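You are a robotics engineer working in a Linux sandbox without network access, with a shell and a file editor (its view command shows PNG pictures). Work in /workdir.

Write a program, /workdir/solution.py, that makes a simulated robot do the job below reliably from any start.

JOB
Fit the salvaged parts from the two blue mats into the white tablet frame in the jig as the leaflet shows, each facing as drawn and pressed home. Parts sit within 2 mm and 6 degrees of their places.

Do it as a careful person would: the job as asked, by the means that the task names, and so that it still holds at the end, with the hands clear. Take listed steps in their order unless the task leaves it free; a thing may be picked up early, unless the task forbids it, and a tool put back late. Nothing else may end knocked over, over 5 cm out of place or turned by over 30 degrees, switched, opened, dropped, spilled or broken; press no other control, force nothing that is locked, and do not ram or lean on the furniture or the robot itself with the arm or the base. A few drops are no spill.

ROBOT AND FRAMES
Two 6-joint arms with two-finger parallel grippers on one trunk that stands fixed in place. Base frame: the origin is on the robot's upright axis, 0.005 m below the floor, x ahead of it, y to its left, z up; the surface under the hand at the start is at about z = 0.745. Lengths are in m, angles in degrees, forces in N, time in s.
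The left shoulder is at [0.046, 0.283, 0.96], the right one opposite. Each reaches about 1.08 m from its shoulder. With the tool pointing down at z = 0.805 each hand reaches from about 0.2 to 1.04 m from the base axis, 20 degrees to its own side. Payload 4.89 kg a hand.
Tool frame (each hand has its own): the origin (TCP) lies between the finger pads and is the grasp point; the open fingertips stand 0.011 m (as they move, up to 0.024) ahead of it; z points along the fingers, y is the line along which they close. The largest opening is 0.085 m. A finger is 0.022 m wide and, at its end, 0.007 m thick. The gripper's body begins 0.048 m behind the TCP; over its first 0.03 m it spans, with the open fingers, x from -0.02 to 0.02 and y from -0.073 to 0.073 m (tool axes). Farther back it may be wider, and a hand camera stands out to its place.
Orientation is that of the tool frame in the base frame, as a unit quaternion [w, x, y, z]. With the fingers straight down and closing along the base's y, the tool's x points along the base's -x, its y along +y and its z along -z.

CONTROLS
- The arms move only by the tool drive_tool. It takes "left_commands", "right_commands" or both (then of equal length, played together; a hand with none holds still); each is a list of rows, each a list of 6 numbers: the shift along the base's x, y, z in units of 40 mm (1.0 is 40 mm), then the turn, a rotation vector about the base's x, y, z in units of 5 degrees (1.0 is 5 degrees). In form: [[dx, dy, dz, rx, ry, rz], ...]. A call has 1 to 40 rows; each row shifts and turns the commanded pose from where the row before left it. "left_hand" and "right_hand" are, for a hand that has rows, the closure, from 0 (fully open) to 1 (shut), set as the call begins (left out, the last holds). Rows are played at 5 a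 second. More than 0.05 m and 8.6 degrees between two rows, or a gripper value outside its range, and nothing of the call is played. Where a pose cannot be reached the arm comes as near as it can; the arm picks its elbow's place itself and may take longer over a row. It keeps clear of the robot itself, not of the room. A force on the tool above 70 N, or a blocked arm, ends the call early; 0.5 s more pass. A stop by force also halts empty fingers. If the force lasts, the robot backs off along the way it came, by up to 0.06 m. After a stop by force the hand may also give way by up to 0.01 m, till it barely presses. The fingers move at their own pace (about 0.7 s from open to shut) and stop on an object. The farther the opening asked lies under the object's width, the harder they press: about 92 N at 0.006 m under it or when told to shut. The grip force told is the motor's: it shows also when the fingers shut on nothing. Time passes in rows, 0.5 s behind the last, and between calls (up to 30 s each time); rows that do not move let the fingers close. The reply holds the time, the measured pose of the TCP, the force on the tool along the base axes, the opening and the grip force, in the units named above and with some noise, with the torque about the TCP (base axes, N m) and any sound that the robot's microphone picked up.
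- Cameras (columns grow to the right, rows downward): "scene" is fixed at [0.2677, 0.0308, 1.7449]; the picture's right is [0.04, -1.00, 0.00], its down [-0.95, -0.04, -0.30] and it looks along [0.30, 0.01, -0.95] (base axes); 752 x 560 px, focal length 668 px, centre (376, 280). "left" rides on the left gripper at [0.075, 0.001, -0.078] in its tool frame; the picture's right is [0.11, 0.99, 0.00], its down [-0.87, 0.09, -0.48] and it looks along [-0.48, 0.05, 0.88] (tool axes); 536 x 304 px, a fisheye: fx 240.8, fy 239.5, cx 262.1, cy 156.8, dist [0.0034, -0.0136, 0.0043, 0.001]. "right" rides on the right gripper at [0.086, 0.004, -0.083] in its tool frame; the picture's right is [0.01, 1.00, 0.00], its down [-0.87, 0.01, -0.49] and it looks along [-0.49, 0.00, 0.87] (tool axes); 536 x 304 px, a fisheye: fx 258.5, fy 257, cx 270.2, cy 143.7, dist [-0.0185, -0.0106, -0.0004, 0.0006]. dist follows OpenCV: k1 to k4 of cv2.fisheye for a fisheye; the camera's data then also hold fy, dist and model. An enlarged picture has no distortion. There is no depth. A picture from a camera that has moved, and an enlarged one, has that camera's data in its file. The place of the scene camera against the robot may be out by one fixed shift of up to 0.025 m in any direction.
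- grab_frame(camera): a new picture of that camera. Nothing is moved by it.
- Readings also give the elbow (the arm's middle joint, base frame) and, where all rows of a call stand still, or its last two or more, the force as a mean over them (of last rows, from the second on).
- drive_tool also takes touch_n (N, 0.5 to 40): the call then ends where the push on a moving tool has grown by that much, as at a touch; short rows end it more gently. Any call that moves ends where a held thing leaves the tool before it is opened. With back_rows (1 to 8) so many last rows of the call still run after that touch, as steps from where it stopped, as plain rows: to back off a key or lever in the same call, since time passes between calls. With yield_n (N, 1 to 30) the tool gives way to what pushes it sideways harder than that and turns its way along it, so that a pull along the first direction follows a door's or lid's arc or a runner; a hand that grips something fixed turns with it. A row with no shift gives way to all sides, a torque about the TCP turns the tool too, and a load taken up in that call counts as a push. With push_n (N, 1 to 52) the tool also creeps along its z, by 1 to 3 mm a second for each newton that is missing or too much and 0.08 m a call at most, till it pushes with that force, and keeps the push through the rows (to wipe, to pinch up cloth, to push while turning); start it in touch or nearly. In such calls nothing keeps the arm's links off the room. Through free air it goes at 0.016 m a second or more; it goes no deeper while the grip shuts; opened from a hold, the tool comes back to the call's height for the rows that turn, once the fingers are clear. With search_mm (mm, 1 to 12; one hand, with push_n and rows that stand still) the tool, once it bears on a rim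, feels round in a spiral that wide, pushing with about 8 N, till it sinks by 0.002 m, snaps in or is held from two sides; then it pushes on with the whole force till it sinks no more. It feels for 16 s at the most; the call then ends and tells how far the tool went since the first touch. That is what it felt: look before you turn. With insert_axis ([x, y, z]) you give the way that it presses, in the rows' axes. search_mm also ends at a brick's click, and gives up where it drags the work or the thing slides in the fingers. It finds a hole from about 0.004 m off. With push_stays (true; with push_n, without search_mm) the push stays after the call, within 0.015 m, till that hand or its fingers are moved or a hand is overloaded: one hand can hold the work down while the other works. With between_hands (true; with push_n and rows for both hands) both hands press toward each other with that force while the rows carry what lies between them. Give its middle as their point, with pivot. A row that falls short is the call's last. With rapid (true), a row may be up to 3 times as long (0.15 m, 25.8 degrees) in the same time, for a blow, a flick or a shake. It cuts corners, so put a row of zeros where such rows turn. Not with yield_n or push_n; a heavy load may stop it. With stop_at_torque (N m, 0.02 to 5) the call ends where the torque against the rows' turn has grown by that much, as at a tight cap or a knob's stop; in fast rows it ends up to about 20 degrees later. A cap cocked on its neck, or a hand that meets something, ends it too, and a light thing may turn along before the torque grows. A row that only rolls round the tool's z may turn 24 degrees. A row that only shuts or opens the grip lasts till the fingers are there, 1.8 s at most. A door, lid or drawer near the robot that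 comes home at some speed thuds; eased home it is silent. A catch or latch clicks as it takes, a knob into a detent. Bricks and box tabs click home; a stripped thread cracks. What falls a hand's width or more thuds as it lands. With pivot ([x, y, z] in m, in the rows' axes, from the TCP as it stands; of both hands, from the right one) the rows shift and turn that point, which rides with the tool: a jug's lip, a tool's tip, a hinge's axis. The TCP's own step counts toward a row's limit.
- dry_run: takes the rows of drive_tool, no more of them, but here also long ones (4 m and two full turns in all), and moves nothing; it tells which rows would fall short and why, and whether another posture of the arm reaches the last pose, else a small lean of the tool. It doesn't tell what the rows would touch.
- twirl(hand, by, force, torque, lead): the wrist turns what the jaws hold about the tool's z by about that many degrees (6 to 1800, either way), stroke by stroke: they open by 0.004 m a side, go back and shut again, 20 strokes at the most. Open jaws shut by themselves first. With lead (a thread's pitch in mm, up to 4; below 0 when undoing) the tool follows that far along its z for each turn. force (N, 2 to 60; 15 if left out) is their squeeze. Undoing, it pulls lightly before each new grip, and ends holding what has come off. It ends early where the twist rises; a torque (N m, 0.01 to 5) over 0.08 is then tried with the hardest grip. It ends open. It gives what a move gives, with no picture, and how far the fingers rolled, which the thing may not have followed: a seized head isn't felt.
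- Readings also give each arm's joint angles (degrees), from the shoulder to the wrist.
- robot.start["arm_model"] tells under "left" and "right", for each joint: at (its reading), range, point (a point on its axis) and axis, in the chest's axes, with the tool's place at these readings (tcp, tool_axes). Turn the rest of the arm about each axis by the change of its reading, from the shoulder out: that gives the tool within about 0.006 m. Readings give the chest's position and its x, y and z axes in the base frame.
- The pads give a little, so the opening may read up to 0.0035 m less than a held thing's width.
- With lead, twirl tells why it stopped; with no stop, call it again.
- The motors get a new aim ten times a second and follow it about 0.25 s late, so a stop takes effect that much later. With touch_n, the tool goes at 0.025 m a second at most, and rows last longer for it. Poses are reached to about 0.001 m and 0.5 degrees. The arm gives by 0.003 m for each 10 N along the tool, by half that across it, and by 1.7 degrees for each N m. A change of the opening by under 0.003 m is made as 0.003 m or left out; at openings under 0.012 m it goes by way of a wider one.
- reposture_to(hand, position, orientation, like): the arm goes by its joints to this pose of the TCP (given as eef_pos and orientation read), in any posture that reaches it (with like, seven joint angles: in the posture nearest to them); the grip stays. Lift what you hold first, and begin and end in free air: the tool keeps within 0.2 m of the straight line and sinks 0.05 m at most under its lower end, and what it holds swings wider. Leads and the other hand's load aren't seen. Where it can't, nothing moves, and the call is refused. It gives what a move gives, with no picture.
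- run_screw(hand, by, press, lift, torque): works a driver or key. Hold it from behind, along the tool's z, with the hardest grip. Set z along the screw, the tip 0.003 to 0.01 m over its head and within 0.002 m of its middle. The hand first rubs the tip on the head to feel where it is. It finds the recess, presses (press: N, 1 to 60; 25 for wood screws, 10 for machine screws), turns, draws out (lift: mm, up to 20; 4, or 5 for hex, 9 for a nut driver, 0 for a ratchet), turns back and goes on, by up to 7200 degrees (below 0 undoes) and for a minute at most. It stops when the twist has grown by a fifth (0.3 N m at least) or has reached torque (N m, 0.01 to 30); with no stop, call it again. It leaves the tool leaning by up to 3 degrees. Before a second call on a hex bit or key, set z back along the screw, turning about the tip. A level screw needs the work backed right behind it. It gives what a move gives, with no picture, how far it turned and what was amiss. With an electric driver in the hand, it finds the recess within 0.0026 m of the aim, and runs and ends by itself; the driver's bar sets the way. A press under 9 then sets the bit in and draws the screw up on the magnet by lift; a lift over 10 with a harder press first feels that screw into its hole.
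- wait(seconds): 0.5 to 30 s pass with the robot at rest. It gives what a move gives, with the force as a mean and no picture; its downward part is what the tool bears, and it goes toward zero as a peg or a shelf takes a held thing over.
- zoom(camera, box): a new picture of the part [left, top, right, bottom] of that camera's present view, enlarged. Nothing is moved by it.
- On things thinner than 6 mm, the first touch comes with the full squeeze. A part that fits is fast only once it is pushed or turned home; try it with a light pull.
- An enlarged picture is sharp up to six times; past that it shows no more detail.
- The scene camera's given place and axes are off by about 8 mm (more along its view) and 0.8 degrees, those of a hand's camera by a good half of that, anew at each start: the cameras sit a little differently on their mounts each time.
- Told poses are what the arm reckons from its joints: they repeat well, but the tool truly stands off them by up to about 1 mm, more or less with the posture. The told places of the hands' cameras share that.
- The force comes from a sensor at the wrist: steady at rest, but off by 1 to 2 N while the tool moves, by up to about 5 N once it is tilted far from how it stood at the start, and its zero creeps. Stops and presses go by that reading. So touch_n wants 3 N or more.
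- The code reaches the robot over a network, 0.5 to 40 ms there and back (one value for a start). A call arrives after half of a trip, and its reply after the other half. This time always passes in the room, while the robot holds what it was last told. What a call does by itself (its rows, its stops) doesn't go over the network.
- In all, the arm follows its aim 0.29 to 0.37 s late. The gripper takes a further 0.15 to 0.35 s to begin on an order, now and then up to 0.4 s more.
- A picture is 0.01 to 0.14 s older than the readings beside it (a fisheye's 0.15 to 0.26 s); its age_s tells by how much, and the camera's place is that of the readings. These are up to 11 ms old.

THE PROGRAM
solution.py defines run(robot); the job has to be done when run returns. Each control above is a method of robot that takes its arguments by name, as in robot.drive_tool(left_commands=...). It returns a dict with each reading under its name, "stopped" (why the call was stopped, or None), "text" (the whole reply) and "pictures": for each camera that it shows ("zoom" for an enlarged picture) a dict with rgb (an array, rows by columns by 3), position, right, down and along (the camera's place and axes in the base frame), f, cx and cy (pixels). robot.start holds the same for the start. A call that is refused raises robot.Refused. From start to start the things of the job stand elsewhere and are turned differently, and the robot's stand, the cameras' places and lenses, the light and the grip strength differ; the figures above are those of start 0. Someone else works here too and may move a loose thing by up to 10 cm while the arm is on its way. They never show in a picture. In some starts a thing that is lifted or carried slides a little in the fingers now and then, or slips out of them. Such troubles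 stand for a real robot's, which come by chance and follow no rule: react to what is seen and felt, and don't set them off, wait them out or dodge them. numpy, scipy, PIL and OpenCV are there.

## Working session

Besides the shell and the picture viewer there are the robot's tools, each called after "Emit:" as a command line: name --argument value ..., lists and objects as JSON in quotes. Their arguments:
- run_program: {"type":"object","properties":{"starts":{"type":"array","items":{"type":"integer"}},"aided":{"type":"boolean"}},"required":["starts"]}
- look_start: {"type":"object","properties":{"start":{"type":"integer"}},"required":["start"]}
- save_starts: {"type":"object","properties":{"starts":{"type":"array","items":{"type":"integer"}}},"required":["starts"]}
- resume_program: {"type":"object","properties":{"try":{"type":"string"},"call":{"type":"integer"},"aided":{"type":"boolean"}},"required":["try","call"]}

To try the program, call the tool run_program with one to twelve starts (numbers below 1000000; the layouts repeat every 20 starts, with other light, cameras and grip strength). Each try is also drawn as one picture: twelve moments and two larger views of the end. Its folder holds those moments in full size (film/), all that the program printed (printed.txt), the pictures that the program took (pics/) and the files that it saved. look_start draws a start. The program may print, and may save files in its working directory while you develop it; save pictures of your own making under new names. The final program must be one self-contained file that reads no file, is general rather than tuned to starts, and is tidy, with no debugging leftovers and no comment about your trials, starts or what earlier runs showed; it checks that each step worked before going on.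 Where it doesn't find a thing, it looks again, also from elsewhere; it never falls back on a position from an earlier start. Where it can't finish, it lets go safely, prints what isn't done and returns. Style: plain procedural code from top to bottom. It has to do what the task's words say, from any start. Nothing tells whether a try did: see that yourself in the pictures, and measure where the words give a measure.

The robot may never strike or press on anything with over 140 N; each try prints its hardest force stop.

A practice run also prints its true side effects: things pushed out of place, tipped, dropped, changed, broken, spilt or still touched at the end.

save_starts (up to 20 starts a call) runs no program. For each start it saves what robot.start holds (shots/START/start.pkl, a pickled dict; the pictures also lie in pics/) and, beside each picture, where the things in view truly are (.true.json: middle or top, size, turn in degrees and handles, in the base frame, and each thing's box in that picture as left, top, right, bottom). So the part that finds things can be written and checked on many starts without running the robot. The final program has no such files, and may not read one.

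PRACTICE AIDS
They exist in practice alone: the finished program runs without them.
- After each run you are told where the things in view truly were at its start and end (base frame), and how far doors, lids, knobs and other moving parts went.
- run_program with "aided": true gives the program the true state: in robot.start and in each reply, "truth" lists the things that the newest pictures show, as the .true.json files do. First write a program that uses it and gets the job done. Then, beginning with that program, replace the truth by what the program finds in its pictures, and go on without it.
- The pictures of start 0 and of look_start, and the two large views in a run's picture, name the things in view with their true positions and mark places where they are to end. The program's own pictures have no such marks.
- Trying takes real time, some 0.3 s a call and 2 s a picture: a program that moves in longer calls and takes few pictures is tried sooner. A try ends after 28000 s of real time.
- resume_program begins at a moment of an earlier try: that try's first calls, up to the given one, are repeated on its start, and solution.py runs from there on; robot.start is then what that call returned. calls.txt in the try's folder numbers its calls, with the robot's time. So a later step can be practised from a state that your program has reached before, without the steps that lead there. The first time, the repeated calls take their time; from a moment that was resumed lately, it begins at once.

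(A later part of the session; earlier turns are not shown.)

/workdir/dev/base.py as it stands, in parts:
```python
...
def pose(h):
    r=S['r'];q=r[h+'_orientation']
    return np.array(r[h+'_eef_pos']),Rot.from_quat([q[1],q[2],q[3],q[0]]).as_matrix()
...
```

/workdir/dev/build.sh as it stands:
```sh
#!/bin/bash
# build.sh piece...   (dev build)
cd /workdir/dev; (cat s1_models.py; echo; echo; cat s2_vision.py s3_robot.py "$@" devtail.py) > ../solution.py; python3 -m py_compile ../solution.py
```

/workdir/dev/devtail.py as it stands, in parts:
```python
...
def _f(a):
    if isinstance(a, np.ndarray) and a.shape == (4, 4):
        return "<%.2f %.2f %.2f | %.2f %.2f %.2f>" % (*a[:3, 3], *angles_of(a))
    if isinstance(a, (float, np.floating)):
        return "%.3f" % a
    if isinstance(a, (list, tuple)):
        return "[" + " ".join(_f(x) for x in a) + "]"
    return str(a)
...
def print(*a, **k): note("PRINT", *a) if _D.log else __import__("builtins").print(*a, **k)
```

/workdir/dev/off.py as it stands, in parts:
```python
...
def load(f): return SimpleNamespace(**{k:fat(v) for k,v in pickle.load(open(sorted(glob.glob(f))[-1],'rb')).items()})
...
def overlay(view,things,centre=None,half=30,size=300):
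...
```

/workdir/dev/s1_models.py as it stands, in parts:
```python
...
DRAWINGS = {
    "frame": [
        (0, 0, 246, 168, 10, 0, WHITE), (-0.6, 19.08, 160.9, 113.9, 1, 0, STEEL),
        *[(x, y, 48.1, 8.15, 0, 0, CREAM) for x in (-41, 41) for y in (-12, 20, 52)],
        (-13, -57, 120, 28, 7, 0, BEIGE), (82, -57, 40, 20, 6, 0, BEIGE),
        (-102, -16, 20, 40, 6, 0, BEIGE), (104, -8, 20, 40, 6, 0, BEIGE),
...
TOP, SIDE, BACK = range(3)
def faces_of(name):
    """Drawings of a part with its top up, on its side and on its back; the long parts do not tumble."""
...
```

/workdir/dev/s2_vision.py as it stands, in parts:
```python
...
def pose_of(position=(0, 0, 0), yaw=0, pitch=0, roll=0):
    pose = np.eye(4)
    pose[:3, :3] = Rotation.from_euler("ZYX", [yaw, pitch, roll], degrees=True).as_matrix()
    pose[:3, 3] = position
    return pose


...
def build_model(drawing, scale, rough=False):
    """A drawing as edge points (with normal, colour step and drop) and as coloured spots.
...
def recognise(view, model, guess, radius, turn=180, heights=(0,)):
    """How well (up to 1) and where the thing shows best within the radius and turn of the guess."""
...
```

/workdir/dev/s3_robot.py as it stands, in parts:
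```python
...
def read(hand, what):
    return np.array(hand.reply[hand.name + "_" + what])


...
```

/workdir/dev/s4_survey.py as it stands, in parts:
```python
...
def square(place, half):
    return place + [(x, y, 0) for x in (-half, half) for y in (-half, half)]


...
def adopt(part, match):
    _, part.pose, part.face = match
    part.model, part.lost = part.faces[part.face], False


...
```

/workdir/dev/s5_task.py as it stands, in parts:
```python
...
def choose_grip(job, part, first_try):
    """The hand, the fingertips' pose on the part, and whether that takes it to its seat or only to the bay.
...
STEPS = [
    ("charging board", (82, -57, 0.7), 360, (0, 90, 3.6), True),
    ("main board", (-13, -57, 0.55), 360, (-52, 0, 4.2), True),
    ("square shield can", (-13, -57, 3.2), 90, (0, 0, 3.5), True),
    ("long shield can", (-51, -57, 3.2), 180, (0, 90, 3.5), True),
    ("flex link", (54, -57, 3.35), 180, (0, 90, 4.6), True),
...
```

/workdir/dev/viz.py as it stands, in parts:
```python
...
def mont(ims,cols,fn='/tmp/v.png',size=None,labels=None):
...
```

```bash
cd /workdir/dev; cat s5*.py
```

```text
# ---------------------------------------------------------------- choosing a grip

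def bay_of(job):
    """A free place on the frame's floor, turned so that the right hand can lean far across it."""
    place = carry(job.frame, (0, 15, 0))
    return pose_of(place, wrist_turn(job.hands[1], pose_of(place - (0, 250, 0)))[0])


def topples(part):
    return part.model.size.min() < part.model.height


def width_in(part, grip):
    return np.abs(grip[:2, 1]) @ part.model.size


def foot_of(part):
    """The height of the part's lowest corner."""
    return carry(part.pose, part.model.corners)[:, 2].min()


def obstacles(job, part):
    """Points on the ground round the part and on all that stands out: the rim, the jig, the mats' edges,
    the seats' corners, the parts' stands and the other parts."""
    points = [ground_grid((*part.pose[:2, 3], foot_of(part)), 75, 3).reshape(-1, 3)]
    points += [carry(job.frame, border_of((0, 0, *(job.model.size + 2 * margin), 0, height), 3)[0])
               for margin, height in ((-2, 4.4), (JIG / 2, -3), (JIG, -3))]
    points += [np.linspace(mat, np.roll(mat, 1, axis=0), 80).reshape(-1, 3) + (0, 0, part.home[2, 3] - STAND - mat[0, 2])
               for mat in job.mats]
    for other in job.parts:
        top, corners = other.faces[TOP], raised(seat_of(job, other), 2 if other.seat[2, 3] < 1 else 0.6)
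        points += [around(top, corners, (*margins, 0)) for margins in ((1, 1), (1, -3), (-3, 1))]
        points.append(carry(other.home, top.spots[::5] * (0.85, 0.85, 0)))
    return np.vstack(points + [carry(pose, model.spots * (1.08, 1.08, 1)) for model, pose in other_parts(job, part)])


def held_off(points, tips, width):
    """How far short of this pose of their tips the points would stop the open fingers."""
    x, y, z = carry(inverse(tips), points).T
    return z[(np.abs(x) < 12.5) & (np.abs(np.abs(y) - width / 2 - 6) < 6.5)].max(initial=0)


def leaning(grip, lean):
    """The grip leant over, with the fingertips' lower corner where their middle was."""
    return grip @ pose_of(pitch=lean) @ pose_of((11 if lean < 0 else -11, 0, 0))


def bite_of(part, grip):
    """How far the pads reach down the part's sides, where it is widest; 0 if they hardly meet it."""
    outline, width = part.model.points[part.model.drops < 0] + (0, 0, part.model.height), width_in(part, grip)
    x, y, z = carry(inverse(grip), outline).T
    met = z[(np.abs(x) < 11) & (y > width / 2 - 0.3) & (z > 0)]
    return min(met.max(), part.model.height) if len(met) * part.model.spacing > 2 and width < WIDEST - 15 else 0


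def spare_grips(part):
    """Grips for a part that lies close to other things, each with its cost."""
    grips = []
    for turn in range(0, 360, 90):
        half = width_in(part, pose_of(yaw=turn + 90)) / 2
        for along in np.linspace(-half - 7, half + 7, 15):
            grip = pose_of(yaw=turn) @ pose_of((along, 0, 0))
            overhang = max(abs(along) - half - 2, 0) / 2
            grips += [(grip, 2 + abs(along) / 5 + overhang), (leaning(grip, 25), 4 + abs(along - 2) / 5)]
    return grips


def reach_cost(job, hand, poses):
    """Prefer a short reach and an upright hand, clear of the leaflet and with the camera on the near side."""
    reach = max(length(tips[:2, 3] - hand.axis) for tips in poses)
    cost = reach / 100 + 1000 * (reach > 880)
    for tips in poses:
        _, pitch, roll = angles_of(tips)
        x, y, z = (carry(tips, [(-70, 0, 105), (0, 0, 230)]) - job.frame[:3, 3]).T
        cost += np.max((x + 40 - LEAFLET - z / 3) * (np.abs(y) < 280), initial=0) / 5
        cost += 2 * max(0, -tips[0, 0]) + abs(roll) / 8 + abs(pitch) / 25
        cost += 1000 * (abs(wrist_turn(hand, tips)[1]) > 168 or abs(roll) > 30 or not -32 < pitch < 50)
    return cost


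def choose_grip(job, part, first_try):
    """The hand, the fingertips' pose on the part, and whether that takes it to its seat or only to the bay.

    Returns None if no grip has a fair chance.
    """
    points, options = obstacles(job, part), []
    grips = [(nudged(part.grip, (0, 0, 0, flip)), 0) for flip in (0, 180)] + ([] if first_try else spare_grips(part))
    targets = [(True, seat_of(job, part), 0)] if part.face == TOP else []
    if len(part.faces) > 1 and not first_try:
        targets.append((False, bay_of(job), 5))
    for same, (grip, cost) in itertools.product(range(0, 360, period_of(part)), grips):
        pose, width, bite = nudged(part.pose, (0, 0, 0, same)), width_in(part, grip), bite_of(part, grip)
        start = pose @ grip
        high = 0 if first_try else held_off(points, start, width)
        if bite - high < 0.5:
            continue
        risk = 6 * max(min(3.5, part.model.height) + high - bite, 0) + high
        risk += sum(abs(miss[:3, 1] @ start[:3, 1]) * 100 / (10 + length((miss - start)[:2, 3])) for miss in part.misses)
        for hand, (to_seat, target, detour) in itertools.product(job.hands, targets):
            drop = max(held_off(points, target @ grip, width) - high, 0) if cost else 0
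            total = cost + risk + detour + 3 * drop + reach_cost(job, hand, [start, target @ grip])
            options.append((-total, hand, pose, grip, to_seat))
    if not options or best_of(options)[0] < -1000:
        return None
    total, hand, part.pose, grip, to_seat = best_of(options)
    note("=====", part.name, hand.name, "face", part.face, "seat" if to_seat else "bay", -total, grip)  #DEV
    return use_hand(job, hand), grip, to_seat


def period_of(part):
    """The turn after which the part looks the same as it lies."""
    return {TOP: part.period, SIDE: 180, BACK: min(part.period, 180)}[part.face]


# ---------------------------------------------------------------- fitting the parts

# The leaflet's steps: the part, its seat in the frame's drawing, the turn after which it looks the same,
# the grip (place along its x, turn of the hand, depth under its top) and whether it snaps in.
STEPS = [
    ("charging board", (82, -57, 0.7), 360, (0, 90, 3.6), True),
    ("main board", (-13, -57, 0.55), 360, (-52, 0, 4.2), True),
    ("square shield can", (-13, -57, 3.2), 90, (0, 0, 3.5), True),
    ("long shield can", (-51, -57, 3.2), 180, (0, 90, 3.5), True),
    ("flex link", (54, -57, 3.35), 180, (0, 90, 4.6), True),
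    ("headphone jack", (-103, -61, 0), 360, (0, 0, 3.7), True),
    ("side key", (-120.55, 44.45, 0), 180, (0, 90, 3.7), True),
    ("camera module", (-99, 66, 0), 90, (0, 0, 4.2), True),
    ("aerial block", (-93, 30, 0), 180, (0, 0, 3.6), True),
    ("buzzer motor", (104, 38, 0), 90, (0, 0, 4.2), True),
    ("narrow board", (96, 68, 0.55), 360, (0, 90, 3.5), True),
    ("speaker", (-102, -16, 0), 180, (0, 0, 3.9), False),
    ("speaker", (104, -8, 0), 180, (0, 0, 3.9), False),
    ("battery", (-41, 20, 0), 360, (0, 90, 3.7), False),
    ("battery", (41, 20, 0), 360, (0, 90, 3.7), False),
]
GIVE = np.array([0.37, 0.37, 0.43])  # how far the arm gives way, in mm for each newton


def see_frame(job, hand, part, pose):
    """Measure the frame anew, for it lies loose in the jig; the part at this pose hides some of it."""
    hidden = [(part.model, pose)] + [(other.model, seat_of(job, other)) for other in job.parts if other.done]
    view = without(look(hand, around(job.model, job.frame, 5), 600), hidden)
    frame, share = fit_pose([view], job.model, job.frame, (3, 3, 1, 1, 0.4, 0.4), (4, 2, 1.2, 0.8))
    note("frame", share, inverse(job.frame) @ frame)  #DEV
    if share < 0.7:
        keep("frame", views=[view], frame=job.frame, scale=job.scale)  #DEV
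        back = hand_pose(hand)
        point_camera(hand, job.frame[:3, 3], 280, angles_of(back)[0], 0, None)
        frame = sight_frame(without(look(hand), hidden[1:]), job.model, job.frame, 110, 20)
        note("frame again", frame)  #DEV
        move(hand, back)
    if frame is None:
        raise RuntimeError("the frame is not to be seen")
    job.frame = frame


def see_part(hand, part, guess, radius, turn):
    """A close view of the part, how well it shows and where; of its like-looking turns that nearest to the guess."""
    view = look(hand, around(part.model, guess, radius + 6), 600)
    quality, pose = recognise(view, part.model, guess, radius, turn, (0, -4, 4))
    note("  see", quality, inverse(guess) @ pose)  #DEV
    keep("see " + part.name, views=[view], pose=pose, guess=guess, scale=_D.scale, face=part.face)  #DEV
    turned = angles_of(inverse(guess) @ pose)[0]
    return view, quality, nudged(pose, (0, 0, 0, wrapped(turned, period_of(part)) - turned))


def touch_top(hand, part, yaw, above=8):
    """Set the shut fingertips on the middle of the part; returns how much higher it is than it looked."""
    top = carry(part.pose, (0, 0, part.model.height))
    move(hand, pose_of(top + (0, 0, tip_reach(0) + above), yaw), 0)
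    drive(hand, [STILL], 0)
    lower(hand, above + 6)
    return fingertips(hand)[2] - top[2]


def measure_part(hand, part, grip, radius):
    """Find just where the level part lies, from above and from the side."""
    guess, yaw = level(part.pose), angles_of(part.pose @ grip)[0]
    point_camera(hand, guess[:3, 3], 175, yaw, 20)
    above, quality, pose = see_part(hand, part, guess, radius, 180 if part.face == TOP else 10)
    if quality < LIKELY or length(turn_between(guess, pose)) > 20:
        raise RuntimeError("the %s is not where it was" % part.name)
    move(hand, pose_of(pose[:3, 3] + (0, 0, 36 + part.model.height), yaw))
    aside, quality, second = see_part(hand, part, level(pose), 7, 4)
    if quality > LIKELY and part.face != SIDE:
        pose = triangulate([above, aside], [pose, second], part.model)
    part.pose = level(pose)
    note("seen", part.pose, "moved", inverse(guess) @ part.pose)  #DEV


def close_on(hand, width):
    """Shut the fingers on a thing of that width, gently if that is firm enough; tells whether they have it."""
    drive(hand, [STILL], width - (3 if width > 12 else 1.7))
    if read(hand, "grasp_force") < 8:
        drive(hand, [STILL], width - 7)
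    return holds(hand) and abs(opening_of(hand) - width) < 2.3


def pick_up(job, hand, part, grip, higher=0):
    """Grip the part, which felt so much higher than it looked, by its edges and lift it; returns its pose in the hand."""
    width = width_in(part, grip)
    to_ground = abs(angles_of(grip)[1]) > 1 or part.face == SIDE
    height = -4 if to_ground else higher + part.model.height - part.depth - 0.7 * len(part.misses)
    goal = nudged(part.pose, (0, 0, height)) @ nudged(grip, (0, 0, tip_reach(width)))
    clear = job.frame[2, 3] + 16 - foot_of(part)
    above = raised(goal, max(clear - 4, 18, part.model.height + 8) - height)
    part.misses.append(part.pose @ grip)
    move(hand, above, width + 7)
    drive(hand, [STILL], width + 7)
    if length((hand_pose(hand) - above)[:3, 3]) > 4 or length(turn_between(hand_pose(hand), above)) > 4:
        raise RuntimeError("the %s arm does not reach the %s that way" % (hand.name, part.name))
    free = load_on(hand)
    lower(hand, hand_pose(hand)[2, 3] - goal[2, 3])
    held = inverse(grip)
    held[:3, 3] = carry(inverse(hand_pose(hand)), raised(part.pose, higher / 2)[:3, 3]) * (1, 0, 1)
    caught = close_on(hand, width) and not hand.snapped
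    note("grip", opening_of(hand) - width, read(hand, "grasp_force"), "depth", higher + part.model.height - carry(inverse(part.pose), fingertips(hand))[2], read(hand, "force"), held)  #DEV
    if caught:
        drive(hand, [row((0, 0, 2))] * 4 + [STILL] * 3)
        note("load", load_on(hand) - free)  #DEV
    if not caught or not holds(hand):
        raise RuntimeError("the fingers did not get the %s" % part.name)
    if (load_on(hand) - free)[2] < -1.8 or length(load_on(hand) - free) > 3.5:
        raise RuntimeError("the %s does not come free" % part.name)
    part.misses, part.lost = [], True
    rise(hand, max(clear, 8))
    return held


def slide_clear(job, part):
    """Drag a part that is hard to grip towards open ground, with the shut fingertips."""
    points = obstacles(job, part)
    points = points[points[:, 2] > min(foot_of(part) + 1.5, job.frame[2, 3] + 3)]
    steps = [carry(pose_of(yaw=yaw), (22, 0, 0)) for yaw in range(0, 360, 20)]
    rooms = [sum(outside_by((0, 0, *part.model.size, 0), carry(inverse(part.pose), points - share * step)).min()
                 for share in (0.3, 1)) for step in steps]
    step = steps[np.argmax(rooms)]
    note("=====", part.name, "slide", np.rint(step))  #DEV
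    hand, part.misses = nearer_hand(job, part.pose[:3, 3]), []
    touch_top(hand, part, 0, 22)
    drive(hand, [STILL] * 2 + [row(step / 12)] * 12, push_n=4)
    rise(hand, 30)
    part.pose = pose_of(step / 2) @ part.pose


def hold_at(hand, part, held, pose, stride=10):
    """Carry the part to this pose."""
    mishap(hand, part, held, pose, stride)  #DEV
    move(hand, pose @ inverse(held), stride=stride)
    if not holds(hand):
        raise RuntimeError("the %s slipped out on the way" % part.name)


def release(hand):
    drive(hand, [STILL], opening_of(hand) + 4)
    rise(hand, 28)


def put_in_bay(hand, part, held, pose):
    hold_at(hand, part, held, raised(pose, 26), 20)
    hold_at(hand, part, held, raised(pose, 16))
    lower(hand, 22)
    release(hand)
    part.pose, part.lost = pose_of(pose[:3, 3]), False


def lies_in_bay(job, part):
    offset = inverse(bay_of(job)) @ part.pose
    return length(offset[:2, 3]) < 28 and offset[2, 2] > 0.98 and abs(wrapped(angles_of(offset)[0], period_of(part))) < 50


def tip_over(job, part):
    """Give a part that lies in the bay a quarter turn about its length."""
    bay, half = bay_of(job), part.model.size[1] / 2
    turned = angles_of(inverse(bay) @ part.pose)[0]
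    part.pose = nudged(part.pose, (0, 0, 0, wrapped(turned, period_of(part)) - turned))
    place, lean, roll = (0.7 - half, 0, 65) if part.face == SIDE else (half + 1.6 * (part.model.height - 3.4), -32, 102)
    note("=====", part.name, "tip face", part.face)  #DEV
    hand, grip = use_hand(job, job.hands[1]), leaning(pose_of((0, place, 0), -90), lean)
    measure_part(hand, part, grip, 4)
    held = pick_up(job, hand, part, grip)
    part.doubted = False
    put_in_bay(hand, part, held, bay @ pose_of(roll=roll) @ pose_of((0, half, 0)))


def see_held(hand, part, held):
    """How the part sits in the fingers now."""
    guess = hand_pose(hand) @ held
    view = look(hand, around(part.model, guess, 12), 600)
    freedom = (*np.abs(held[:2, :2].T) @ (2, 0.5), 0.1, 0.5, 0.3, 0.3)
    pose, share = fit_pose([view], part.model, guess, freedom)
    note("hover", share, inverse(guess) @ pose, "grip", read(hand, "grasp_force"))  #DEV
    keep("hover " + part.name, views=[view], pose=pose, guess=guess, scale=_D.scale, tool=hand_pose(hand))  #DEV
    if share < 0.5:
        quality, slid = recognise(view, part.model, guess, 8, 3)
        note("slid", quality, inverse(guess) @ slid)  #DEV
        pose = slid if quality > GOOD else guess
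    return inverse(hand_pose(hand)) @ pose


def rub(hand, direction, force):
    """Shift what the hand bears on to and fro, so that it finds its way in."""
    step = direction * (1, 1, 0)
    drive(hand, [STILL] * 2 + [row(step)] * 3 + [row(-step)] * 6 + [row(step)] * 3, push_n=force)


def press(hand, limit):
    """Push harder and harder till the part snaps in, steering against any sideways force; then ease off."""
    steered = np.zeros(3)
    for force in (*range(8, limit, 6), limit, limit):
        if hand.snapped:
            break
        aside = np.rint(read(hand, "force") * GIVE * (1, 1, 0))
        drive(hand, [row(aside)] + [STILL] * 3, push_n=force)
        steered += aside
    note("pressed", read(hand, "force"), hand.snapped, steered)  #DEV
    drive(hand, [row((read(hand, "force") * GIVE * (0, 0, 1) - steered) / 5)] * 5)


def put_on_seat(job, hand, part, held, first_try):
    """Carry the part over its seat, line it up by sight, lower it and let go.

    A part that would topple is pressed in while it is held.
    """
    for height, stride in ((24, 24), (9, 10)):
        hold_at(hand, part, held, raised(seat_of(job, part), height), stride)
        see_frame(job, hand, part, hand_pose(hand) @ held)
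    if not topples(part):
        held = see_held(hand, part, held)
    seat = seat_of(job, part)
    seat = mischief(part, seat)  #DEV
    hold_at(hand, part, held, raised(seat, 8))
    lower(hand, 11)
    part.pose, part.lost = seat, False
    note("landed", inverse(part.pose) @ hand_pose(hand) @ held, "tips", fingertips(hand)[2] - seat[2, 3], read(hand, "force"), hand.snapped)  #DEV
    if topples(part) and not hand.snapped:
        rub(hand, seat[:3, 1], 4)
        press(hand, 26)
        if not hand.snapped and not first_try:
            rise(hand, 20)
            part.doubted = True
            put_in_bay(hand, part, held, pose_of(bay_of(job)[:3, 3], angles_of(seat)[0]))
            raise RuntimeError("the %s does not snap in this way up" % part.name)
    release(hand)


def on_its_seat(job, hand, part):
    """Look from above whether the part lies between its seat's corners."""
    for yaw, tilt in ((0, 20), (40, 8)):
        point_camera(hand, seat_of(job, part)[:3, 3], 175, yaw, tilt)
        see_frame(job, hand, part, seat_of(job, part))
        seat = raised(seat_of(job, part), 1)
        view, quality, pose = see_part(hand, part, seat, 10, 180)
        if quality > LIKELY:
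            ray = (pose - view.camera)[:3, 3]
            part.pose = pose_of(ray * (seat - pose)[2, 3] / ray[2]) @ pose
            offset = inverse(seat) @ part.pose
            note("released", offset)  #DEV
            return np.abs(offset[:2, 3]).max() < 1.2 and abs(angles_of(offset)[0]) < 5
    return False


def lies_flat(job, hand, part):
    """Look from two sides whether all of the part's corners are down."""
    views, poses = [], []
    for yaw in (45, -45):
        point_camera(hand, seat_of(job, part)[:3, 3], 175, yaw, 0)
        see_frame(job, hand, part, seat_of(job, part))
        view, _, pose = see_part(hand, part, seat_of(job, part), 5, 8)
        back = inverse(seat_of(job, part))
        view.camera, view.blockers = back @ view.camera, [(back @ box, *ends) for box, *ends in view.blockers]
        views.append(view)
        poses.append(back @ pose)
    offset, share = fit_pose(views, part.model, triangulate(views, poses, part.model), (2, 2, 2, 3, 5, 5), (1, 0.6, 0.4))
    note("flat", offset, carry(offset, part.model.corners)[:, 2], share)  #DEV
    return share > LIKELY and length(offset[:2, 3]) < 1.5 and carry(offset, part.model.corners)[:, 2].max() < 0.9


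def press_home(job, hand, part):
    """Press the part in with the shut fingertips; tells whether it snapped in or, if it has no catch, lies flat."""
    for again in (False, True):
        if not on_its_seat(job, hand, part) or hand.snapped:
            return hand.snapped
        touch_top(hand, part, wrapped(angles_of(part.pose)[0] + 90 * part.model.size.argmax(), 180))
        note("top", fingertips(hand)[2] - seat_of(job, part)[2, 3] - part.model.height, hand.snapped)  #DEV
        if again:
            rub(hand, part.pose[:3, 0], 5)
            rub(hand, part.pose[:3, 1], 5)
        press(hand, 52)
        rise(hand, 40)
        if hand.snapped or not part.snaps and lies_flat(job, hand, part):
            return True
    return False


def take_step(job, part, first_try):
    """Fit the part, or else lay it so that it can be fitted next; tells whether it is home."""
    if part.face != TOP and lies_in_bay(job, part) and len(part.misses) < 2:
        tip_over(job, part)
        return False
    choice = choose_grip(job, part, first_try) if len(part.misses) < 3 else None
    if choice is None:
        slide_clear(job, part)
        return False
    (hand, grip, to_seat), higher = choice, 0
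    if first_try:
        measure_part(hand, part, grip, 14)
        if not topples(part):
            higher = touch_top(hand, part, angles_of(part.pose @ grip)[0])
            note("touched", higher)  #DEV
            rise(hand, 10)
    held = pick_up(job, hand, part, grip, higher)
    if not to_seat:
        put_in_bay(hand, part, held, bay_of(job))
        return False
    put_on_seat(job, hand, part, held, first_try)
    return press_home(job, hand, part)


def fit_part(job, part):
    """Bring the part to its seat and press it home; when a step goes wrong, find it again and go on from there."""
    before = overview(job, part)
    for hand in job.hands:
        hand.snapped = False
    for attempt in range(24):
        try:
            if attempt:
                find_again(job, part, before)
            part.done = take_step(job, part, attempt == 0)
        except job.troubles as trouble:
            print("Trying again: %s." % trouble)
            note("ERR", trouble)  #DEV
            for hand in job.hands:
                let_go(hand)
            part.done = any(hand.snapped for hand in job.hands)
        if part.done:
            return
    raise RuntimeError("the %s could not be fitted" % part.name)


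def take_stock(job):
    """Measure the cameras and the frame, then find the mats and the parts on them."""
    left, right = job.hands
    frame, scale = spot_frame(use_hand(job, left))
    frame, scale = calibrate(left, frame, scale)
    job.mats = sorted(find_mats(left, frame), key=lambda mat: mat[:, 1].mean())
    job.frame, second_scale = calibrate(use_hand(job, right), frame, scale)
    scale = (scale + second_scale) / 2
    _D.scale = job.scale = scale  #DEV
    _D.job = job  #DEV
    job.model = build_model(DRAWINGS["frame"], scale)
    for name, seat, period, (along, turn, depth), snaps in STEPS:
        faces = [build_model(drawing, scale, face != TOP) for face, drawing in enumerate(faces_of(name))]
        job.parts.append(SimpleNamespace(
            name=name, faces=faces, seat=pose_of(np.multiply(seat, scale)), period=period, snaps=snaps,
            grip=pose_of((along * scale, 0, 0), turn), depth=depth,
            face=TOP, model=faces[TOP], pose=None, home=None, misses=[], lost=True, doubted=False, done=False))
    spot_parts(job)


def run(robot):
    job = SimpleNamespace(hands=[new_hand(robot, "left"), new_hand(robot, "right")], parts=[],
                          troubles=(RuntimeError, robot.Refused))
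    try:
        take_stock(job)
        for part in job.parts:
            fit_part(job, part)
        for part in job.parts:
            part.done = part.snaps or on_its_seat(job, nearer_hand(job, part.home[:3, 3]), part)
            if not part.done:
                fit_part(job, part)
        print("All %d parts are fitted." % len(job.parts))
    except (*job.troubles, LookupError) as trouble:
        left = [part.name for part in job.parts if not part.done] if job.parts else ["all parts"]
        print("Stopped: %s. Not fitted: %s." % (trouble, ", ".join(left) or "none"))
        note("STOP", traceback.format_exc())  #DEV
    for hand in job.hands:
        try:
            let_go(hand)
            park(hand)
        except job.troubles as trouble:
            print("The %s hand is not clear: %s." % (hand.name, trouble))
```

```bash
cd /workdir/dev; cat devtail.py x8.py off.py sm.py
```

```text
# ---- dev only
import pickle, time, traceback
np.set_printoptions(precision=2, suppress=True, linewidth=220)
_D = SimpleNamespace(log=None, n=0, t=0.0, k=0, all=[])
def _f(a):
    if isinstance(a, np.ndarray) and a.shape == (4, 4):
        return "<%.2f %.2f %.2f | %.2f %.2f %.2f>" % (*a[:3, 3], *angles_of(a))
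    if isinstance(a, (float, np.floating)):
        return "%.3f" % a
    if isinstance(a, (list, tuple)):
        return "[" + " ".join(_f(x) for x in a) + "]"
    return str(a)
def note(*a):
    s = "%d %.0f " % (_D.n, _D.t) + " ".join(_f(x) for x in a)
    if _D.log is None: print(s)
    else: _D.log.write(s + "\n"); _D.log.flush()
def keep(tag, **k):
    if _D.log is None: return
    def slim(v):
        if isinstance(v, SimpleNamespace) and hasattr(v, "image"):
            return SimpleNamespace(lens={**v.lens, "rgb": cv2.imencode(".png", np.clip(np.rint(v.lens["rgb"]), 0, 255).astype(np.uint8))[1]}, camera=v.camera, blockers=v.blockers,
                                   gain=v.image.mean(axis=(0, 1)) / v.lens["rgb"].mean(axis=(0, 1)))
        if isinstance(v, list): return [slim(x) for x in v]
        return v
    pickle.dump({a: slim(v) for a, v in k.items()}, open("k%04d_%s.pkl" % (_D.n, tag.replace(" ", "_")), "wb"))
class _R:
    def __init__(s, r): s.r = r; s.start = r.start; s.Refused = r.Refused
    def __getattr__(s, name):
        def call(**k):
            _D.n += 1
            if _D.n > globals().get('LIMIT', 2200): raise OSError('dev call limit')
            r = getattr(s.r, name)(**k)
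            _D.t = r.get("time", _D.t)
            if name in ("zoom", "grab_frame"): _D.truth = r.get("truth") or []; _D.all = (_D.all + _D.truth)[-300:]
            if name in ("drive_tool", "wait"):
                o = {a: v for a, v in k.items() if "commands" not in a}
                for h in ("left", "right"):
                    if h + "_commands" in k:
                        extra = [l for l in r["text"].split("\n") if l and not l.startswith(("left_", "right_", "time", "chest", "left joints", "right joints"))]
                        note("   .", h[0], len(k[h + "_commands"]), {a: round(v, 2) if isinstance(v, float) else v for a, v in o.items()} or "", np.array(r[h + "_eef_pos"]) * 1000, np.array(r[h + "_force"]),
                             "w %.1f g %.0f" % (r[h + "_gripper_width"] * 1000, r[h + "_grasp_force"]), " / ".join(extra)[:400])
            return r
        return call
_run = run
def run(robot):
    _D.log = open("log.txt", "w"); t = time.time()
    try: _run(_R(robot))
    except Exception: note(traceback.format_exc()); print(traceback.format_exc()[-600:])
    note("real", time.time() - t, "cpu", time.process_time())

if "mischief" not in globals():
    def mischief(part, seat): return seat
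if "mishap" not in globals():
    def mishap(*a): pass

def print(*a, **k): note("PRINT", *a) if _D.log else __import__("builtins").print(*a, **k)

_rng = None
DROPS = 1.0
def mishap(hand, part, held, pose, stride):
    global _rng
    if _rng is None: _rng = np.random.default_rng(int(abs(_D.job.frame[0, 3]) * 10) + SEED)
    if stride != 24 or getattr(part, "dropped", False): return
    part.dropped = True
    if _rng.random() > DROPS: return
    a, b = hand_pose(hand), pose @ inverse(held)
    f = _rng.uniform(0.05, 1.0)
    d = (b - a)[:3, 3]; u = d / length(d)
    mid = pose_of(a[:3, 3] + u * max(f * length(d) - 55, 0), angles_of(a)[0] + f * wrapped(sum(wrist_turn(hand, b)) - sum(wrist_turn(hand, a)), 720))
    move(hand, mid, stride=24)
    drive(hand, [row(u * 20)] * 4, opening_of(hand) + 5)
    note("DROP", f)
    raise RuntimeError("dev drop")
SEED = 0
_fit = fit_part
def fit_part(job, part):
    try: _fit(job, part)
    except (RuntimeError, LookupError) as e:
        note("ERR GAVEUP", traceback.format_exc()); part.snaps = True
def tell(part, tag):
    key = {"charging board": "teal", "narrow board": "narrow", "square shield can": "square", "long shield can": "long"}.get(part.name, part.name.split()[0])
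    ts = [t for t in getattr(_D, "truth", []) if key in t["name"] and "centre" in t]
    if not ts: return note(tag, "none")
    t = min(ts, key=lambda t: length(np.array(t["centre"]) * 1000 - part.pose[:3, 3]))
    c = np.array(t["centre"]) * 1000
    note(tag, "tilt", t["tilt"], "face", part.face, "at", np.rint(carry(inverse(_D.job.frame), c)), "err", carry(part.pose, (0, 0, part.model.height / 2)) - c)
_find = find_again
def find_again(job, part, before):
    _find(job, part, before); tell(part, "TRUE")
import os,glob,pickle,time,sys
exec(open('/workdir/dev/s1_models.py').read()+open('/workdir/dev/s2_vision.py').read()+open('/workdir/dev/s3_robot.py').read()+''.join(open(f).read() for f in sorted(glob.glob('/workdir/dev/s[4-9]_*.py')))+'\ndef run(r):pass\n'+open('/workdir/dev/devtail.py').read())
from viz import mont
from tr import truth
NM=['battery','battery','speaker','speaker','main board','charging board','long shield can','square shield can','flex link','headphone jack','aerial block','camera module','buzzer motor','narrow board','side key']
def fat(v):
    if isinstance(v,SimpleNamespace) and hasattr(v,'gain') and hasattr(v,'lens'):
        v.lens['rgb']=cv2.imdecode(v.lens['rgb'],1);v.image=cv2.GaussianBlur((v.lens['rgb']*v.gain).astype(np.float32),(0,0),0.6)
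    if isinstance(v,list): return [fat(x) for x in v]
    return v
def load(f): return SimpleNamespace(**{k:fat(v) for k,v in pickle.load(open(sorted(glob.glob(f))[-1],'rb')).items()})
def ortho(view,pose,hx,hy,res,h=0):
    X,Y=np.meshgrid(np.arange(-hx,hx,res)+res/2,np.arange(hy,-hy,-res)-res/2)
    return colours_at(view,carry(pose,np.dstack([X,Y,X*0+h])))
def overlay(view,things,centre=None,half=30,size=300):
    im=np.clip(view.image,0,255).astype(np.uint8)
    c=things[0][1][:3,3] if centre is None else centre
    p=to_pixels(view.lens,view.camera,c);r=half/pixel_size(view,c);k=size/2/r
    A=np.array([[k,0,size/2-k*p[0]],[0,k,size/2-k*p[1]]])
    im=cv2.warpAffine(im,A,(size,size),flags=cv2.INTER_CUBIC)
    for (m,pose),col in zip(things,[(255,0,0),(0,255,0),(255,255,0),(255,0,255)]*9):
        for q in to_pixels(view.lens,view.camera,carry(pose,m.points[clean_edges(view,m,pose)[0]][::2]))@A[:,:2].T+A[:,2]:
            if 0<=q[0]<size-1 and 0<=q[1]<size-1: im[int(round(q[1])),int(round(q[0]))]=col
    return im
import sys,re,glob
V_=('-v' in sys.argv)
for d in [a for a in sys.argv[1:] if a!='-v']:
    print(d); line=''; last=None
    for l in open(d+'/log.txt'):
        w=l.split()
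        if len(w)<3 or not w[0].isdigit(): continue
        k=w[2]
        P=lambda i=0:[float(x) for x in re.findall(r'<([^>]*)>',l)[i].replace('|','').split()]
        V=lambda i=0:[float(x) for x in re.findall(r'\[([^\]]*)\]',l)[i].split()]
        if k=='.':
            if 'heard' in l: line+='*'+re.search(r'heard: *(\w+)',l).group(1)+' '
            if 'stopped' in l and 'as much as' not in l and 'left the tool' not in l: line+='STOP@'+w[0]+' '
            continue
        if k=='=====':
            if 'tip' in w: s='TIP'+w[-1]
            elif 'slide' in w: s='SLIDE'
            else:
                p=P(); i=w.index('face'); s='%s%s>%s'%(w[i-1][0],w[i+1],w[i+2])+('(%.0f,%.0f,%.0f,%.0f c%.0f)'%(p[0],p[1],p[3],p[4],float(w[i+3])) if w[3]==last and not fresh else '')
            if w[3]==last and not fresh: line+='\n    %s %s '%(w[0],s)
            else: print(line); line=w[0].rjust(4)+' '+w[3][:6].ljust(6)+' '+s[0]+' '
            last=w[3]; fresh=False
        elif k=='spot' and float(l.split('<')[0].split()[-1])<0.6: line+='spot:%s %s '%(w[3],l.split('<')[0].split()[-1])
        elif k=='see' and float(w[3])<0.62: line+='q%.2f '%float(w[3])
        elif k=='frame' and w[3]=='again': line+='FA '
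        elif k=='frame' and (float(w[3])<0.8 or max(map(abs,P()[:3]))>2): line+='F%.2f(%.1f,%.1f,%.1f) '%(float(w[3]),*P()[:3])
        elif k=='search': line+='S%s '%l.split('<')[0].split()[-1][:4]
        elif k=='examine': line+='e%s:%.0f '%(w[3],100*float(w[4])) if V_ else {'0':'e','-':'x'}.get(w[3],'')
        elif k=='change' and V_: line+='c%.0f '%(100*float(w[3]))
        elif k=='TRUE': line+='{none} ' if w[3]=='none' else '{%s° %.0f,%.0f,%.0f e%.0f} '%(w[4],*V(),(V(1)[0]**2+V(1)[1]**2)**.5)
        elif k=='touched' and (V_ or abs(float(w[3]))>1.5): line+='t%.1f '%float(w[3])
        elif k=='grip': line+='g%.0f/%.1f '%(float(w[4]),float(w[6]))+('w%.1f '%float(w[3]) if abs(float(w[3]))>1 else '')
        elif k in('hover','slid'):
            p=P()
            if V_ or float(w[3])<.6 or max(abs(p[0]),abs(p[1]))>1: line+='%s%.1f(%.1f,%.1f) '%(k[0],float(w[3]),p[0],p[1])
        elif k=='landed': line+='L%.1f '%P()[2]
        elif k=='released':
            p=P()
            if V_ or max(abs(p[0]),abs(p[1]),abs(p[3])/4)>.8: line+='R[%.1f %.1f %.0f] '%(p[0],p[1],p[3])
        elif k=='top' and V_: line+='T%.1f '%float(w[3])
        elif k=='pressed': line+='P%.0f '%V()[2]
        elif k=='flat': line+='flat%.1f '%(max(V())); fresh=max(V())<.9
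        elif k in('NO','ERR','Traceback','real','STOP'):
            s=' '.join(w[(k=='ERR')+2:])
            for a,b in(('dev drop','DROP'),('did not get','MISS'),('not where','GONE'),('left the tool','SLIP'),('slipped','SLIP'),('come free','STUCK'),('this way up','NOSNAP'),('not reach','REACH')):
                if a in s: s=b
            line+=s[:100]+' '
    print(line)
```

```bash
cd /workdir/dev; ls ../runs/023_start138/ | grep -i aerial; grep -n "aerial" ../runs/023_start138/log.txt | head -20; awk '$1>=284 && $1<=305' ../runs/023_start138/log.txt | cut -c1-220
```

```text
k0293_see_aerial_block.pkl
k0295_see_aerial_block.pkl
37:49 77 spot aerial block 0.720 <674.99 -254.24 759.88 | -41.57 0.40 0.19>
268:291 495 ===== aerial block right face 0 seat 8.184 <0.00 0.00 0.00 | 0.00 0.00 0.00>
289:RuntimeError: the fingers did not get the aerial block
284 484    . l 10 {'left_hand': 0.0} [632.1 109.7 851.1] [-0.5 -0.1  0.8] w 85.1 g 0 
286 488    . l 16 {'left_hand': 0.0} [632.1 115.2 849.5] [-0.9  0.2  1.1] w 85.1 g 0 
287 488 TRUE camera module {'name': 'camera module', 'centre': [0.634, 0.112, 0.764], 'size': [0.01, 0.01, 0.006], 'yaw': -172.0, 'tilt': 0, 'foot_top_z': [0.761, 0.767]}
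288 491    . l 14  [400.5 503.6 945.6] [-1.3 -1.2  0.3] w 85.1 g 0 
289 495    . r 15 {'right_hand': 0.0} [ 648.7  -87.6 1095.9] [-0.8 -1.   1. ] w 85.1 g 0 
291 495 ===== aerial block right face 0 seat 8.184 <0.00 0.00 0.00 | 0.00 0.00 0.00>
292 498    . r 11 {'right_hand': 0.0} [ 692.1 -276.2  828.8] [-1.1 -0.2  1.1] w 85.1 g 0 
293 498   see 0.728 <0.25 -0.35 -9.11 | 9.64 1.06 -0.29>
294 501    . r 5  [ 675.7 -254.6  790.2] [-0.5  0.1  0.4] w 85.1 g 0 
295 501   see 0.459 <9.22 -1.34 -4.29 | -6.59 0.96 0.11>
295 501 seen <673.58 -254.28 759.95 | -31.93 0.00 0.00> moved <-1.03 -0.96 0.07 | 9.64 0.00 0.00>
296 503    . r 3 {'right_hand': 1.0} [ 673.2 -254.6  794.8] [-0.3 -0.1 -0.3] w 0.0 g 52 
297 504    . r 1 {'right_hand': 1.0} [ 673.2 -254.6  794.8] [-0.3  0.  -0.4] w 0.0 g 52 
298 507    . r 14 {'touch_n': 4} [ 673.4 -254.7  786.1] [-0.7  0.1  0.5] w 0.0 g 53 stopped in row 12 (right hand): the force on the tool changed by as much as was asked; the commanded pose now lies on the row's line, as
298 507 touched -0.892
299 508    . r 1  [ 673.4 -254.7  795.9] [-0.8 -0.3  0.3] w 0.0 g 53 
300 509    . r 3 {'right_hand': 0.65} [ 673.1 -254.1  802.4] [-0.3  0.1 -0.5] w 30.0 g 0 
301 510    . r 1 {'right_hand': 0.65} [ 673.1 -254.1  802.3] [-0.2  0.2 -0.3] w 30.0 g 0 
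302 514    . r 20 {'touch_n': 4} [ 673.4 -254.   782.4] [-0.1 -0.3  0.5] w 30.0 g 0 
303 516    . r 1 {'right_hand': 0.77} [ 673.4 -254.   782.6] [-0.3 -0.6  1.1] w 18.6 g 0 
303 516 grip -3.811 0.0 depth 3.721 [-0.3 -0.6  1.1] <0.32 -0.00 -22.90 | 0.00 0.00 0.00>
303 516 ERR Traceback (most recent call last):
304 517    . l 1  [400.3 503.9 946.5] [-0.6 -0.4  0.8] w 85.1 g 0 
305 518    . r 3  [ 673.  -254.2  838.8] [-0.1 -0.2  0. ] w 18.6 g 0 
```

```bash
cd /workdir/dev; cat x9.py | head -50; ls ../runs | tail -20
```

```text
def fit_part(job, part):
    rng = np.random.default_rng(int(abs(job.frame[0, 3]) * 10) + _D.n)
    part.snaps = True
    before = overview(job, part); t0 = list(_D.all)
    try:
        hand, grip, to_seat = choose_grip(job, part, True)
        held = pick_up(job, hand, part, grip, True)
        me = min((t for t in _D.truth if "centre" in t and "mat" not in t["name"]), key=lambda t: length(np.array(t["centre"]) * 1000 - part.pose[:3, 3]))["name"]
        a, b = hand_pose(hand), raised(seat_of(job, part), 24) @ inverse(held)
        f = rng.uniform(0.05, 1.0)
        d = (b - a)[:3, 3]; u = d / length(d)
        mid = pose_of(a[:3, 3] + u * max(f * length(d) - 55, 0), angles_of(a)[0] + f * wrapped(sum(wrist_turn(hand, b)) - sum(wrist_turn(hand, a)), 720))
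        move(hand, mid, stride=24)
        drive(hand, [row(u * 20)] * 4, opening_of(hand) + 5)
        let_go(hand)
        _D.all = []
        after = overview(job, part)
        ts = [t for t in _D.all if t["name"] == me]
        t = min(ts, key=lambda t: length(np.array(t["centre"]) * 1000 - mid[:3, 3] - 50 * u))
        keep("change " + part.name, views=[before, after], frame=job.frame, home=part.home, scale=job.scale, truth=t, mats=job.mats)
        c = np.array(t["centre"]) * 1000
        size = part.model.size.max()
        within = (np.abs(carry(inverse(job.frame), c)[:2]) < job.model.size / 2 + JIG).all()
        ground = job.frame[2, 3] - (0 if within else 7)
        hand = nearer_hand(job, c); views = []
        first = np.r_[c[:2] + rng.uniform(-1, 1, 2) * (3 + size / 8), ground]
        for place, half, yaw, tilt in ((first, 16 + size * 5 / 6, 0, 20), (np.r_[c[:2], ground], size / 2 + 18, 55, 0), (np.r_[c[:2], ground], size / 2 + 18, -55, 0)):
            point_camera(hand, place, 185, yaw, tilt)
            views.append(look(hand, square(place, half), 600))
        keep("three " + part.name, views=views, frame=job.frame, home=part.home, scale=job.scale, truth=t, place=first, all=_D.truth)
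        note("TRUE", part.name, t)
    except Exception as e:
        note("ERR", traceback.format_exc())
        for hand in job.hands: let_go(hand)
020_start46
021_start14
021_start3
021_start9
022_start100
022_start102
022_start105
022_start108
022_start111
023_start120
023_start122
023_start123
023_start124
023_start126
023_start127
023_start130
023_start133
023_start135
023_start138
024_start124
```

```bash
cd /workdir/dev; cat > /tmp/a.py <<'E'
exec(open('/workdir/dev/off.py').read())
ims=[]
for f in ('k0293','k0295'):
    d=load('../runs/023_start138/%s*'%f)
    m=build_model(DRAWINGS['aerial block'],d.scale)
    print(d.scale,m.size,_f(d.pose),_f(d.guess))
    ims.append(overlay(d.views[0],[(m,d.pose)],half=30,size=400))
    ims.append(overlay(d.views[0],[],centre=d.pose[:3,3],half=30,size=400))
    for r,t in((14,180),(7,4)):
        q,p=recognise(d.views[0],m,d.guess,r,t,(0,-4,4)); print(q,_f(p))
mont(ims,2)
E
python3 /tmp/a.py 2>&1 | tail; sed -n 1,20p viz.py
```

```text
Traceback (most recent call last):
  File "/tmp/a.py", line 1, in <module>
    exec(open('/workdir/dev/off.py').read())
    ~~~~^^^^^^^^^^^^^^^^^^^^^^^^^^^^^^^^^^^^
  File "<string>", line 3, in <module>
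ModuleNotFoundError: No module named 'viz'
import cv2,numpy as np,pickle
def mont(ims,cols,fn='/tmp/v.png',size=None,labels=None):
    out=[]
    for i,im in enumerate(ims):
        im=np.clip(im,0,255).astype(np.uint8)
        if im.ndim==2: im=np.dstack([im]*3)
        if size: 
            k=min(size[0]/im.shape[1],size[1]/im.shape[0]); im=cv2.resize(im,None,fx=k,fy=k,interpolation=cv2.INTER_AREA if k<1 else cv2.INTER_CUBIC)
        im=np.ascontiguousarray(im)
        if labels: cv2.putText(im,str(labels[i]),(2,12),0,0.42,(255,255,0),1)
        out.append(im)
    H=max(i.shape[0] for i in out);W=max(i.shape[1] for i in out)
    rows=(len(out)+cols-1)//cols
    M=np.zeros((rows*H,cols*W,3),np.uint8)
    for i,im in enumerate(out): M[i//cols*H:i//cols*H+im.shape[0],i%cols*W:i%cols*W+im.shape[1]]=im
    cv2.imwrite(fn,M[...,::-1])
```

```bash
cd /workdir/dev; cp /tmp/a.py a.py; python3 a.py 2>&1 | tail
```

```text
0.9338000907447503 [11.21 22.41] <674.95 -254.67 750.77 | -31.93 1.06 -0.29> <674.99 -254.24 759.88 | -41.57 0.00 0.00>
0.7284426715286425 <674.95 -254.67 750.77 | 148.07 -1.06 0.29>
0.5035962433146023 <676.59 -252.24 750.27 | -32.09 0.80 -0.02>
0.9338000907447503 [11.21 22.41] <682.06 -260.68 746.48 | -38.52 0.96 0.11> <674.95 -254.67 750.77 | -31.93 0.00 0.00>
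0.45883296932728257 <682.08 -260.70 746.44 | -38.62 0.93 0.02>
0.4588484826921107 <682.06 -260.68 746.48 | -38.52 0.96 0.11>
```

View /tmp/v.png

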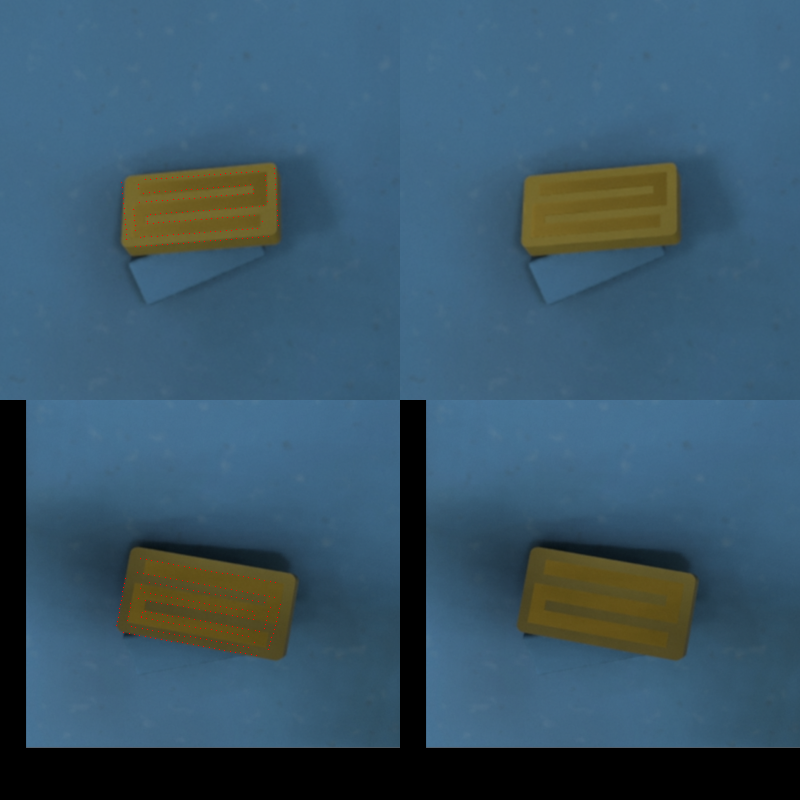

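```bash
cd /workdir/dev; ./build.sh s4_survey.py s5_task.py x8.py && cat > a.py <<'E'
exec(open('/workdir/dev/off.py').read())
import types
scale=1.0
hands=[SimpleNamespace(name=n,axis=np.array([46,s*420.])) for n,s in(('left',1),('right',-1))]
job=SimpleNamespace(hands=hands,parts=[],frame=pose_of((640,0,760),-90),model=build_model(DRAWINGS['frame'],1),mats=[square(np.array([600,s*260,750.]),100)[[0,1,3,2]] for s in(-1,1)])
def use_hand(job,h): return h
rng=np.random.default_rng(0)
for i,(name, seat, period, (along, turn, depth), snaps) in enumerate(STEPS):
    faces = [build_model(drawing, scale, face != TOP) for face, drawing in enumerate(faces_of(name))]
    p=pose_of((450+70*(i//4),(-330,-220,220,330)[i%4],759),rng.uniform(-180,180))
    job.parts.append(SimpleNamespace(name=name, faces=faces, seat=pose_of(np.multiply(seat, scale)), period=period, snaps=snaps,grip=pose_of((along * scale, 0, 0), turn), depth=depth,face=TOP, model=faces[TOP], pose=p, home=p, misses=[], lost=False, doubted=False, done=False))
for p in job.parts:
    t=time.time()
    choose_grip(job,p,True)
    for f in range(len(p.faces)):
        adopt(p,(1,pose_of((600,140,751),30),f)); r=choose_grip(job,p,False)
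        if r is None: print('NONE',p.name,f)
    adopt(p,(1,p.home,0)); print('   t',time.time()-t)
E
python3 a.py 2>&1 | cut -c1-130 | tail -70
```

```text
0 0 ===== charging board right face 0 seat 7.862 <0.00 0.00 0.00 | 90.00 0.00 0.00>
NONE charging board 0
0 0 ===== charging board left face 1 bay 20.398 <0.00 0.00 0.00 | 0.00 0.00 0.00>
NONE charging board 2
   t 0.20000910758972168
0 0 ===== main board left face 0 seat 7.101 <-52.00 0.00 0.00 | 0.00 0.00 0.00>
NONE main board 0
   t 0.029852628707885742
0 0 ===== square shield can left face 0 seat 6.738 <0.00 0.00 0.00 | 180.00 0.00 0.00>
NONE square shield can 0
0 0 ===== square shield can left face 1 bay 18.398 <0.00 0.00 0.00 | 0.00 0.00 0.00>
NONE square shield can 2
   t 0.30115270614624023
0 0 ===== long shield can left face 0 seat 6.516 <0.00 0.00 0.00 | 90.00 0.00 0.00>
NONE long shield can 0
0 0 ===== long shield can left face 1 bay 20.398 <0.00 0.00 0.00 | 0.00 0.00 0.00>
NONE long shield can 2
   t 0.21584820747375488
NONE flex link 0
0 0 ===== flex link left face 1 bay 22.871 <-3.86 0.00 0.00 | 0.00 0.00 0.00>
NONE flex link 2
   t 0.15419936180114746
0 0 ===== headphone jack right face 0 seat 7.467 <0.00 0.00 0.00 | 180.00 0.00 0.00>
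NONE headphone jack 0
0 0 ===== headphone jack left face 1 bay 18.398 <0.00 0.00 0.00 | 0.00 0.00 0.00>
NONE headphone jack 2
   t 0.2024831771850586
0 0 ===== side key left face 0 seat 7.052 <0.00 0.00 0.00 | 90.00 0.00 0.00>
NONE side key 0
NONE side key 1
NONE side key 2
   t 0.14636635780334473
0 0 ===== camera module left face 0 seat 7.339 <0.00 0.00 0.00 | 0.00 0.00 0.00>
NONE camera module 0
0 0 ===== camera module left face 1 bay 18.398 <0.00 0.00 0.00 | 0.00 0.00 0.00>
NONE camera module 2
   t 0.31239795684814453
0 0 ===== aerial block right face 0 seat 8.078 <0.00 0.00 0.00 | 0.00 0.00 0.00>
NONE aerial block 0
0 0 ===== aerial block left face 1 bay 18.398 <0.00 0.00 0.00 | 0.00 0.00 0.00>
NONE aerial block 2
   t 0.2277224063873291
0 0 ===== buzzer motor right face 0 seat 7.066 <0.00 0.00 0.00 | 180.00 0.00 0.00>
NONE buzzer motor 0
0 0 ===== buzzer motor left face 1 bay 18.398 <0.00 0.00 0.00 | 0.00 0.00 0.00>
NONE buzzer motor 2
   t 0.3148672580718994
0 0 ===== narrow board left face 0 seat 10.225 <0.00 0.00 0.00 | 90.00 0.00 0.00>
NONE narrow board 0
0 0 ===== narrow board left face 1 bay 20.398 <0.00 0.00 0.00 | 0.00 0.00 0.00>
NONE narrow board 2
   t 0.1652376651763916
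0 0 ===== speaker left face 0 seat 6.597 <0.00 0.00 0.00 | 180.00 0.00 0.00>
0 0 ===== speaker left face 0 bay 22.135 <0.00 27.00 0.00 | -90.00 0.00 0.00>
0 0 ===== speaker left face 1 bay 18.398 <0.00 0.00 0.00 | 0.00 0.00 0.00>
NONE speaker 2
   t 0.3076183795928955
0 0 ===== speaker right face 0 seat 6.658 <0.00 0.00 0.00 | 180.00 0.00 0.00>
0 0 ===== speaker left face 0 bay 22.135 <0.00 27.00 0.00 | -90.00 0.00 0.00>
0 0 ===== speaker left face 1 bay 18.398 <0.00 0.00 0.00 | 0.00 0.00 0.00>
NONE speaker 2
   t 0.3142509460449219
0 0 ===== battery right face 0 seat 7.678 <0.00 0.00 0.00 | 90.00 0.00 0.00>
0 0 ===== battery left face 0 seat 25.294 <0.00 22.60 4.65 | 90.00 25.00 -0.00>
   t 0.029406309127807617
0 0 ===== battery left face 0 seat 9.678 <0.00 0.00 0.00 | -90.00 0.00 0.00>
0 0 ===== battery right face 0 seat 23.418 <0.00 42.54 4.65 | -90.00 25.00 0.00>
   t 0.034961700439453125
```

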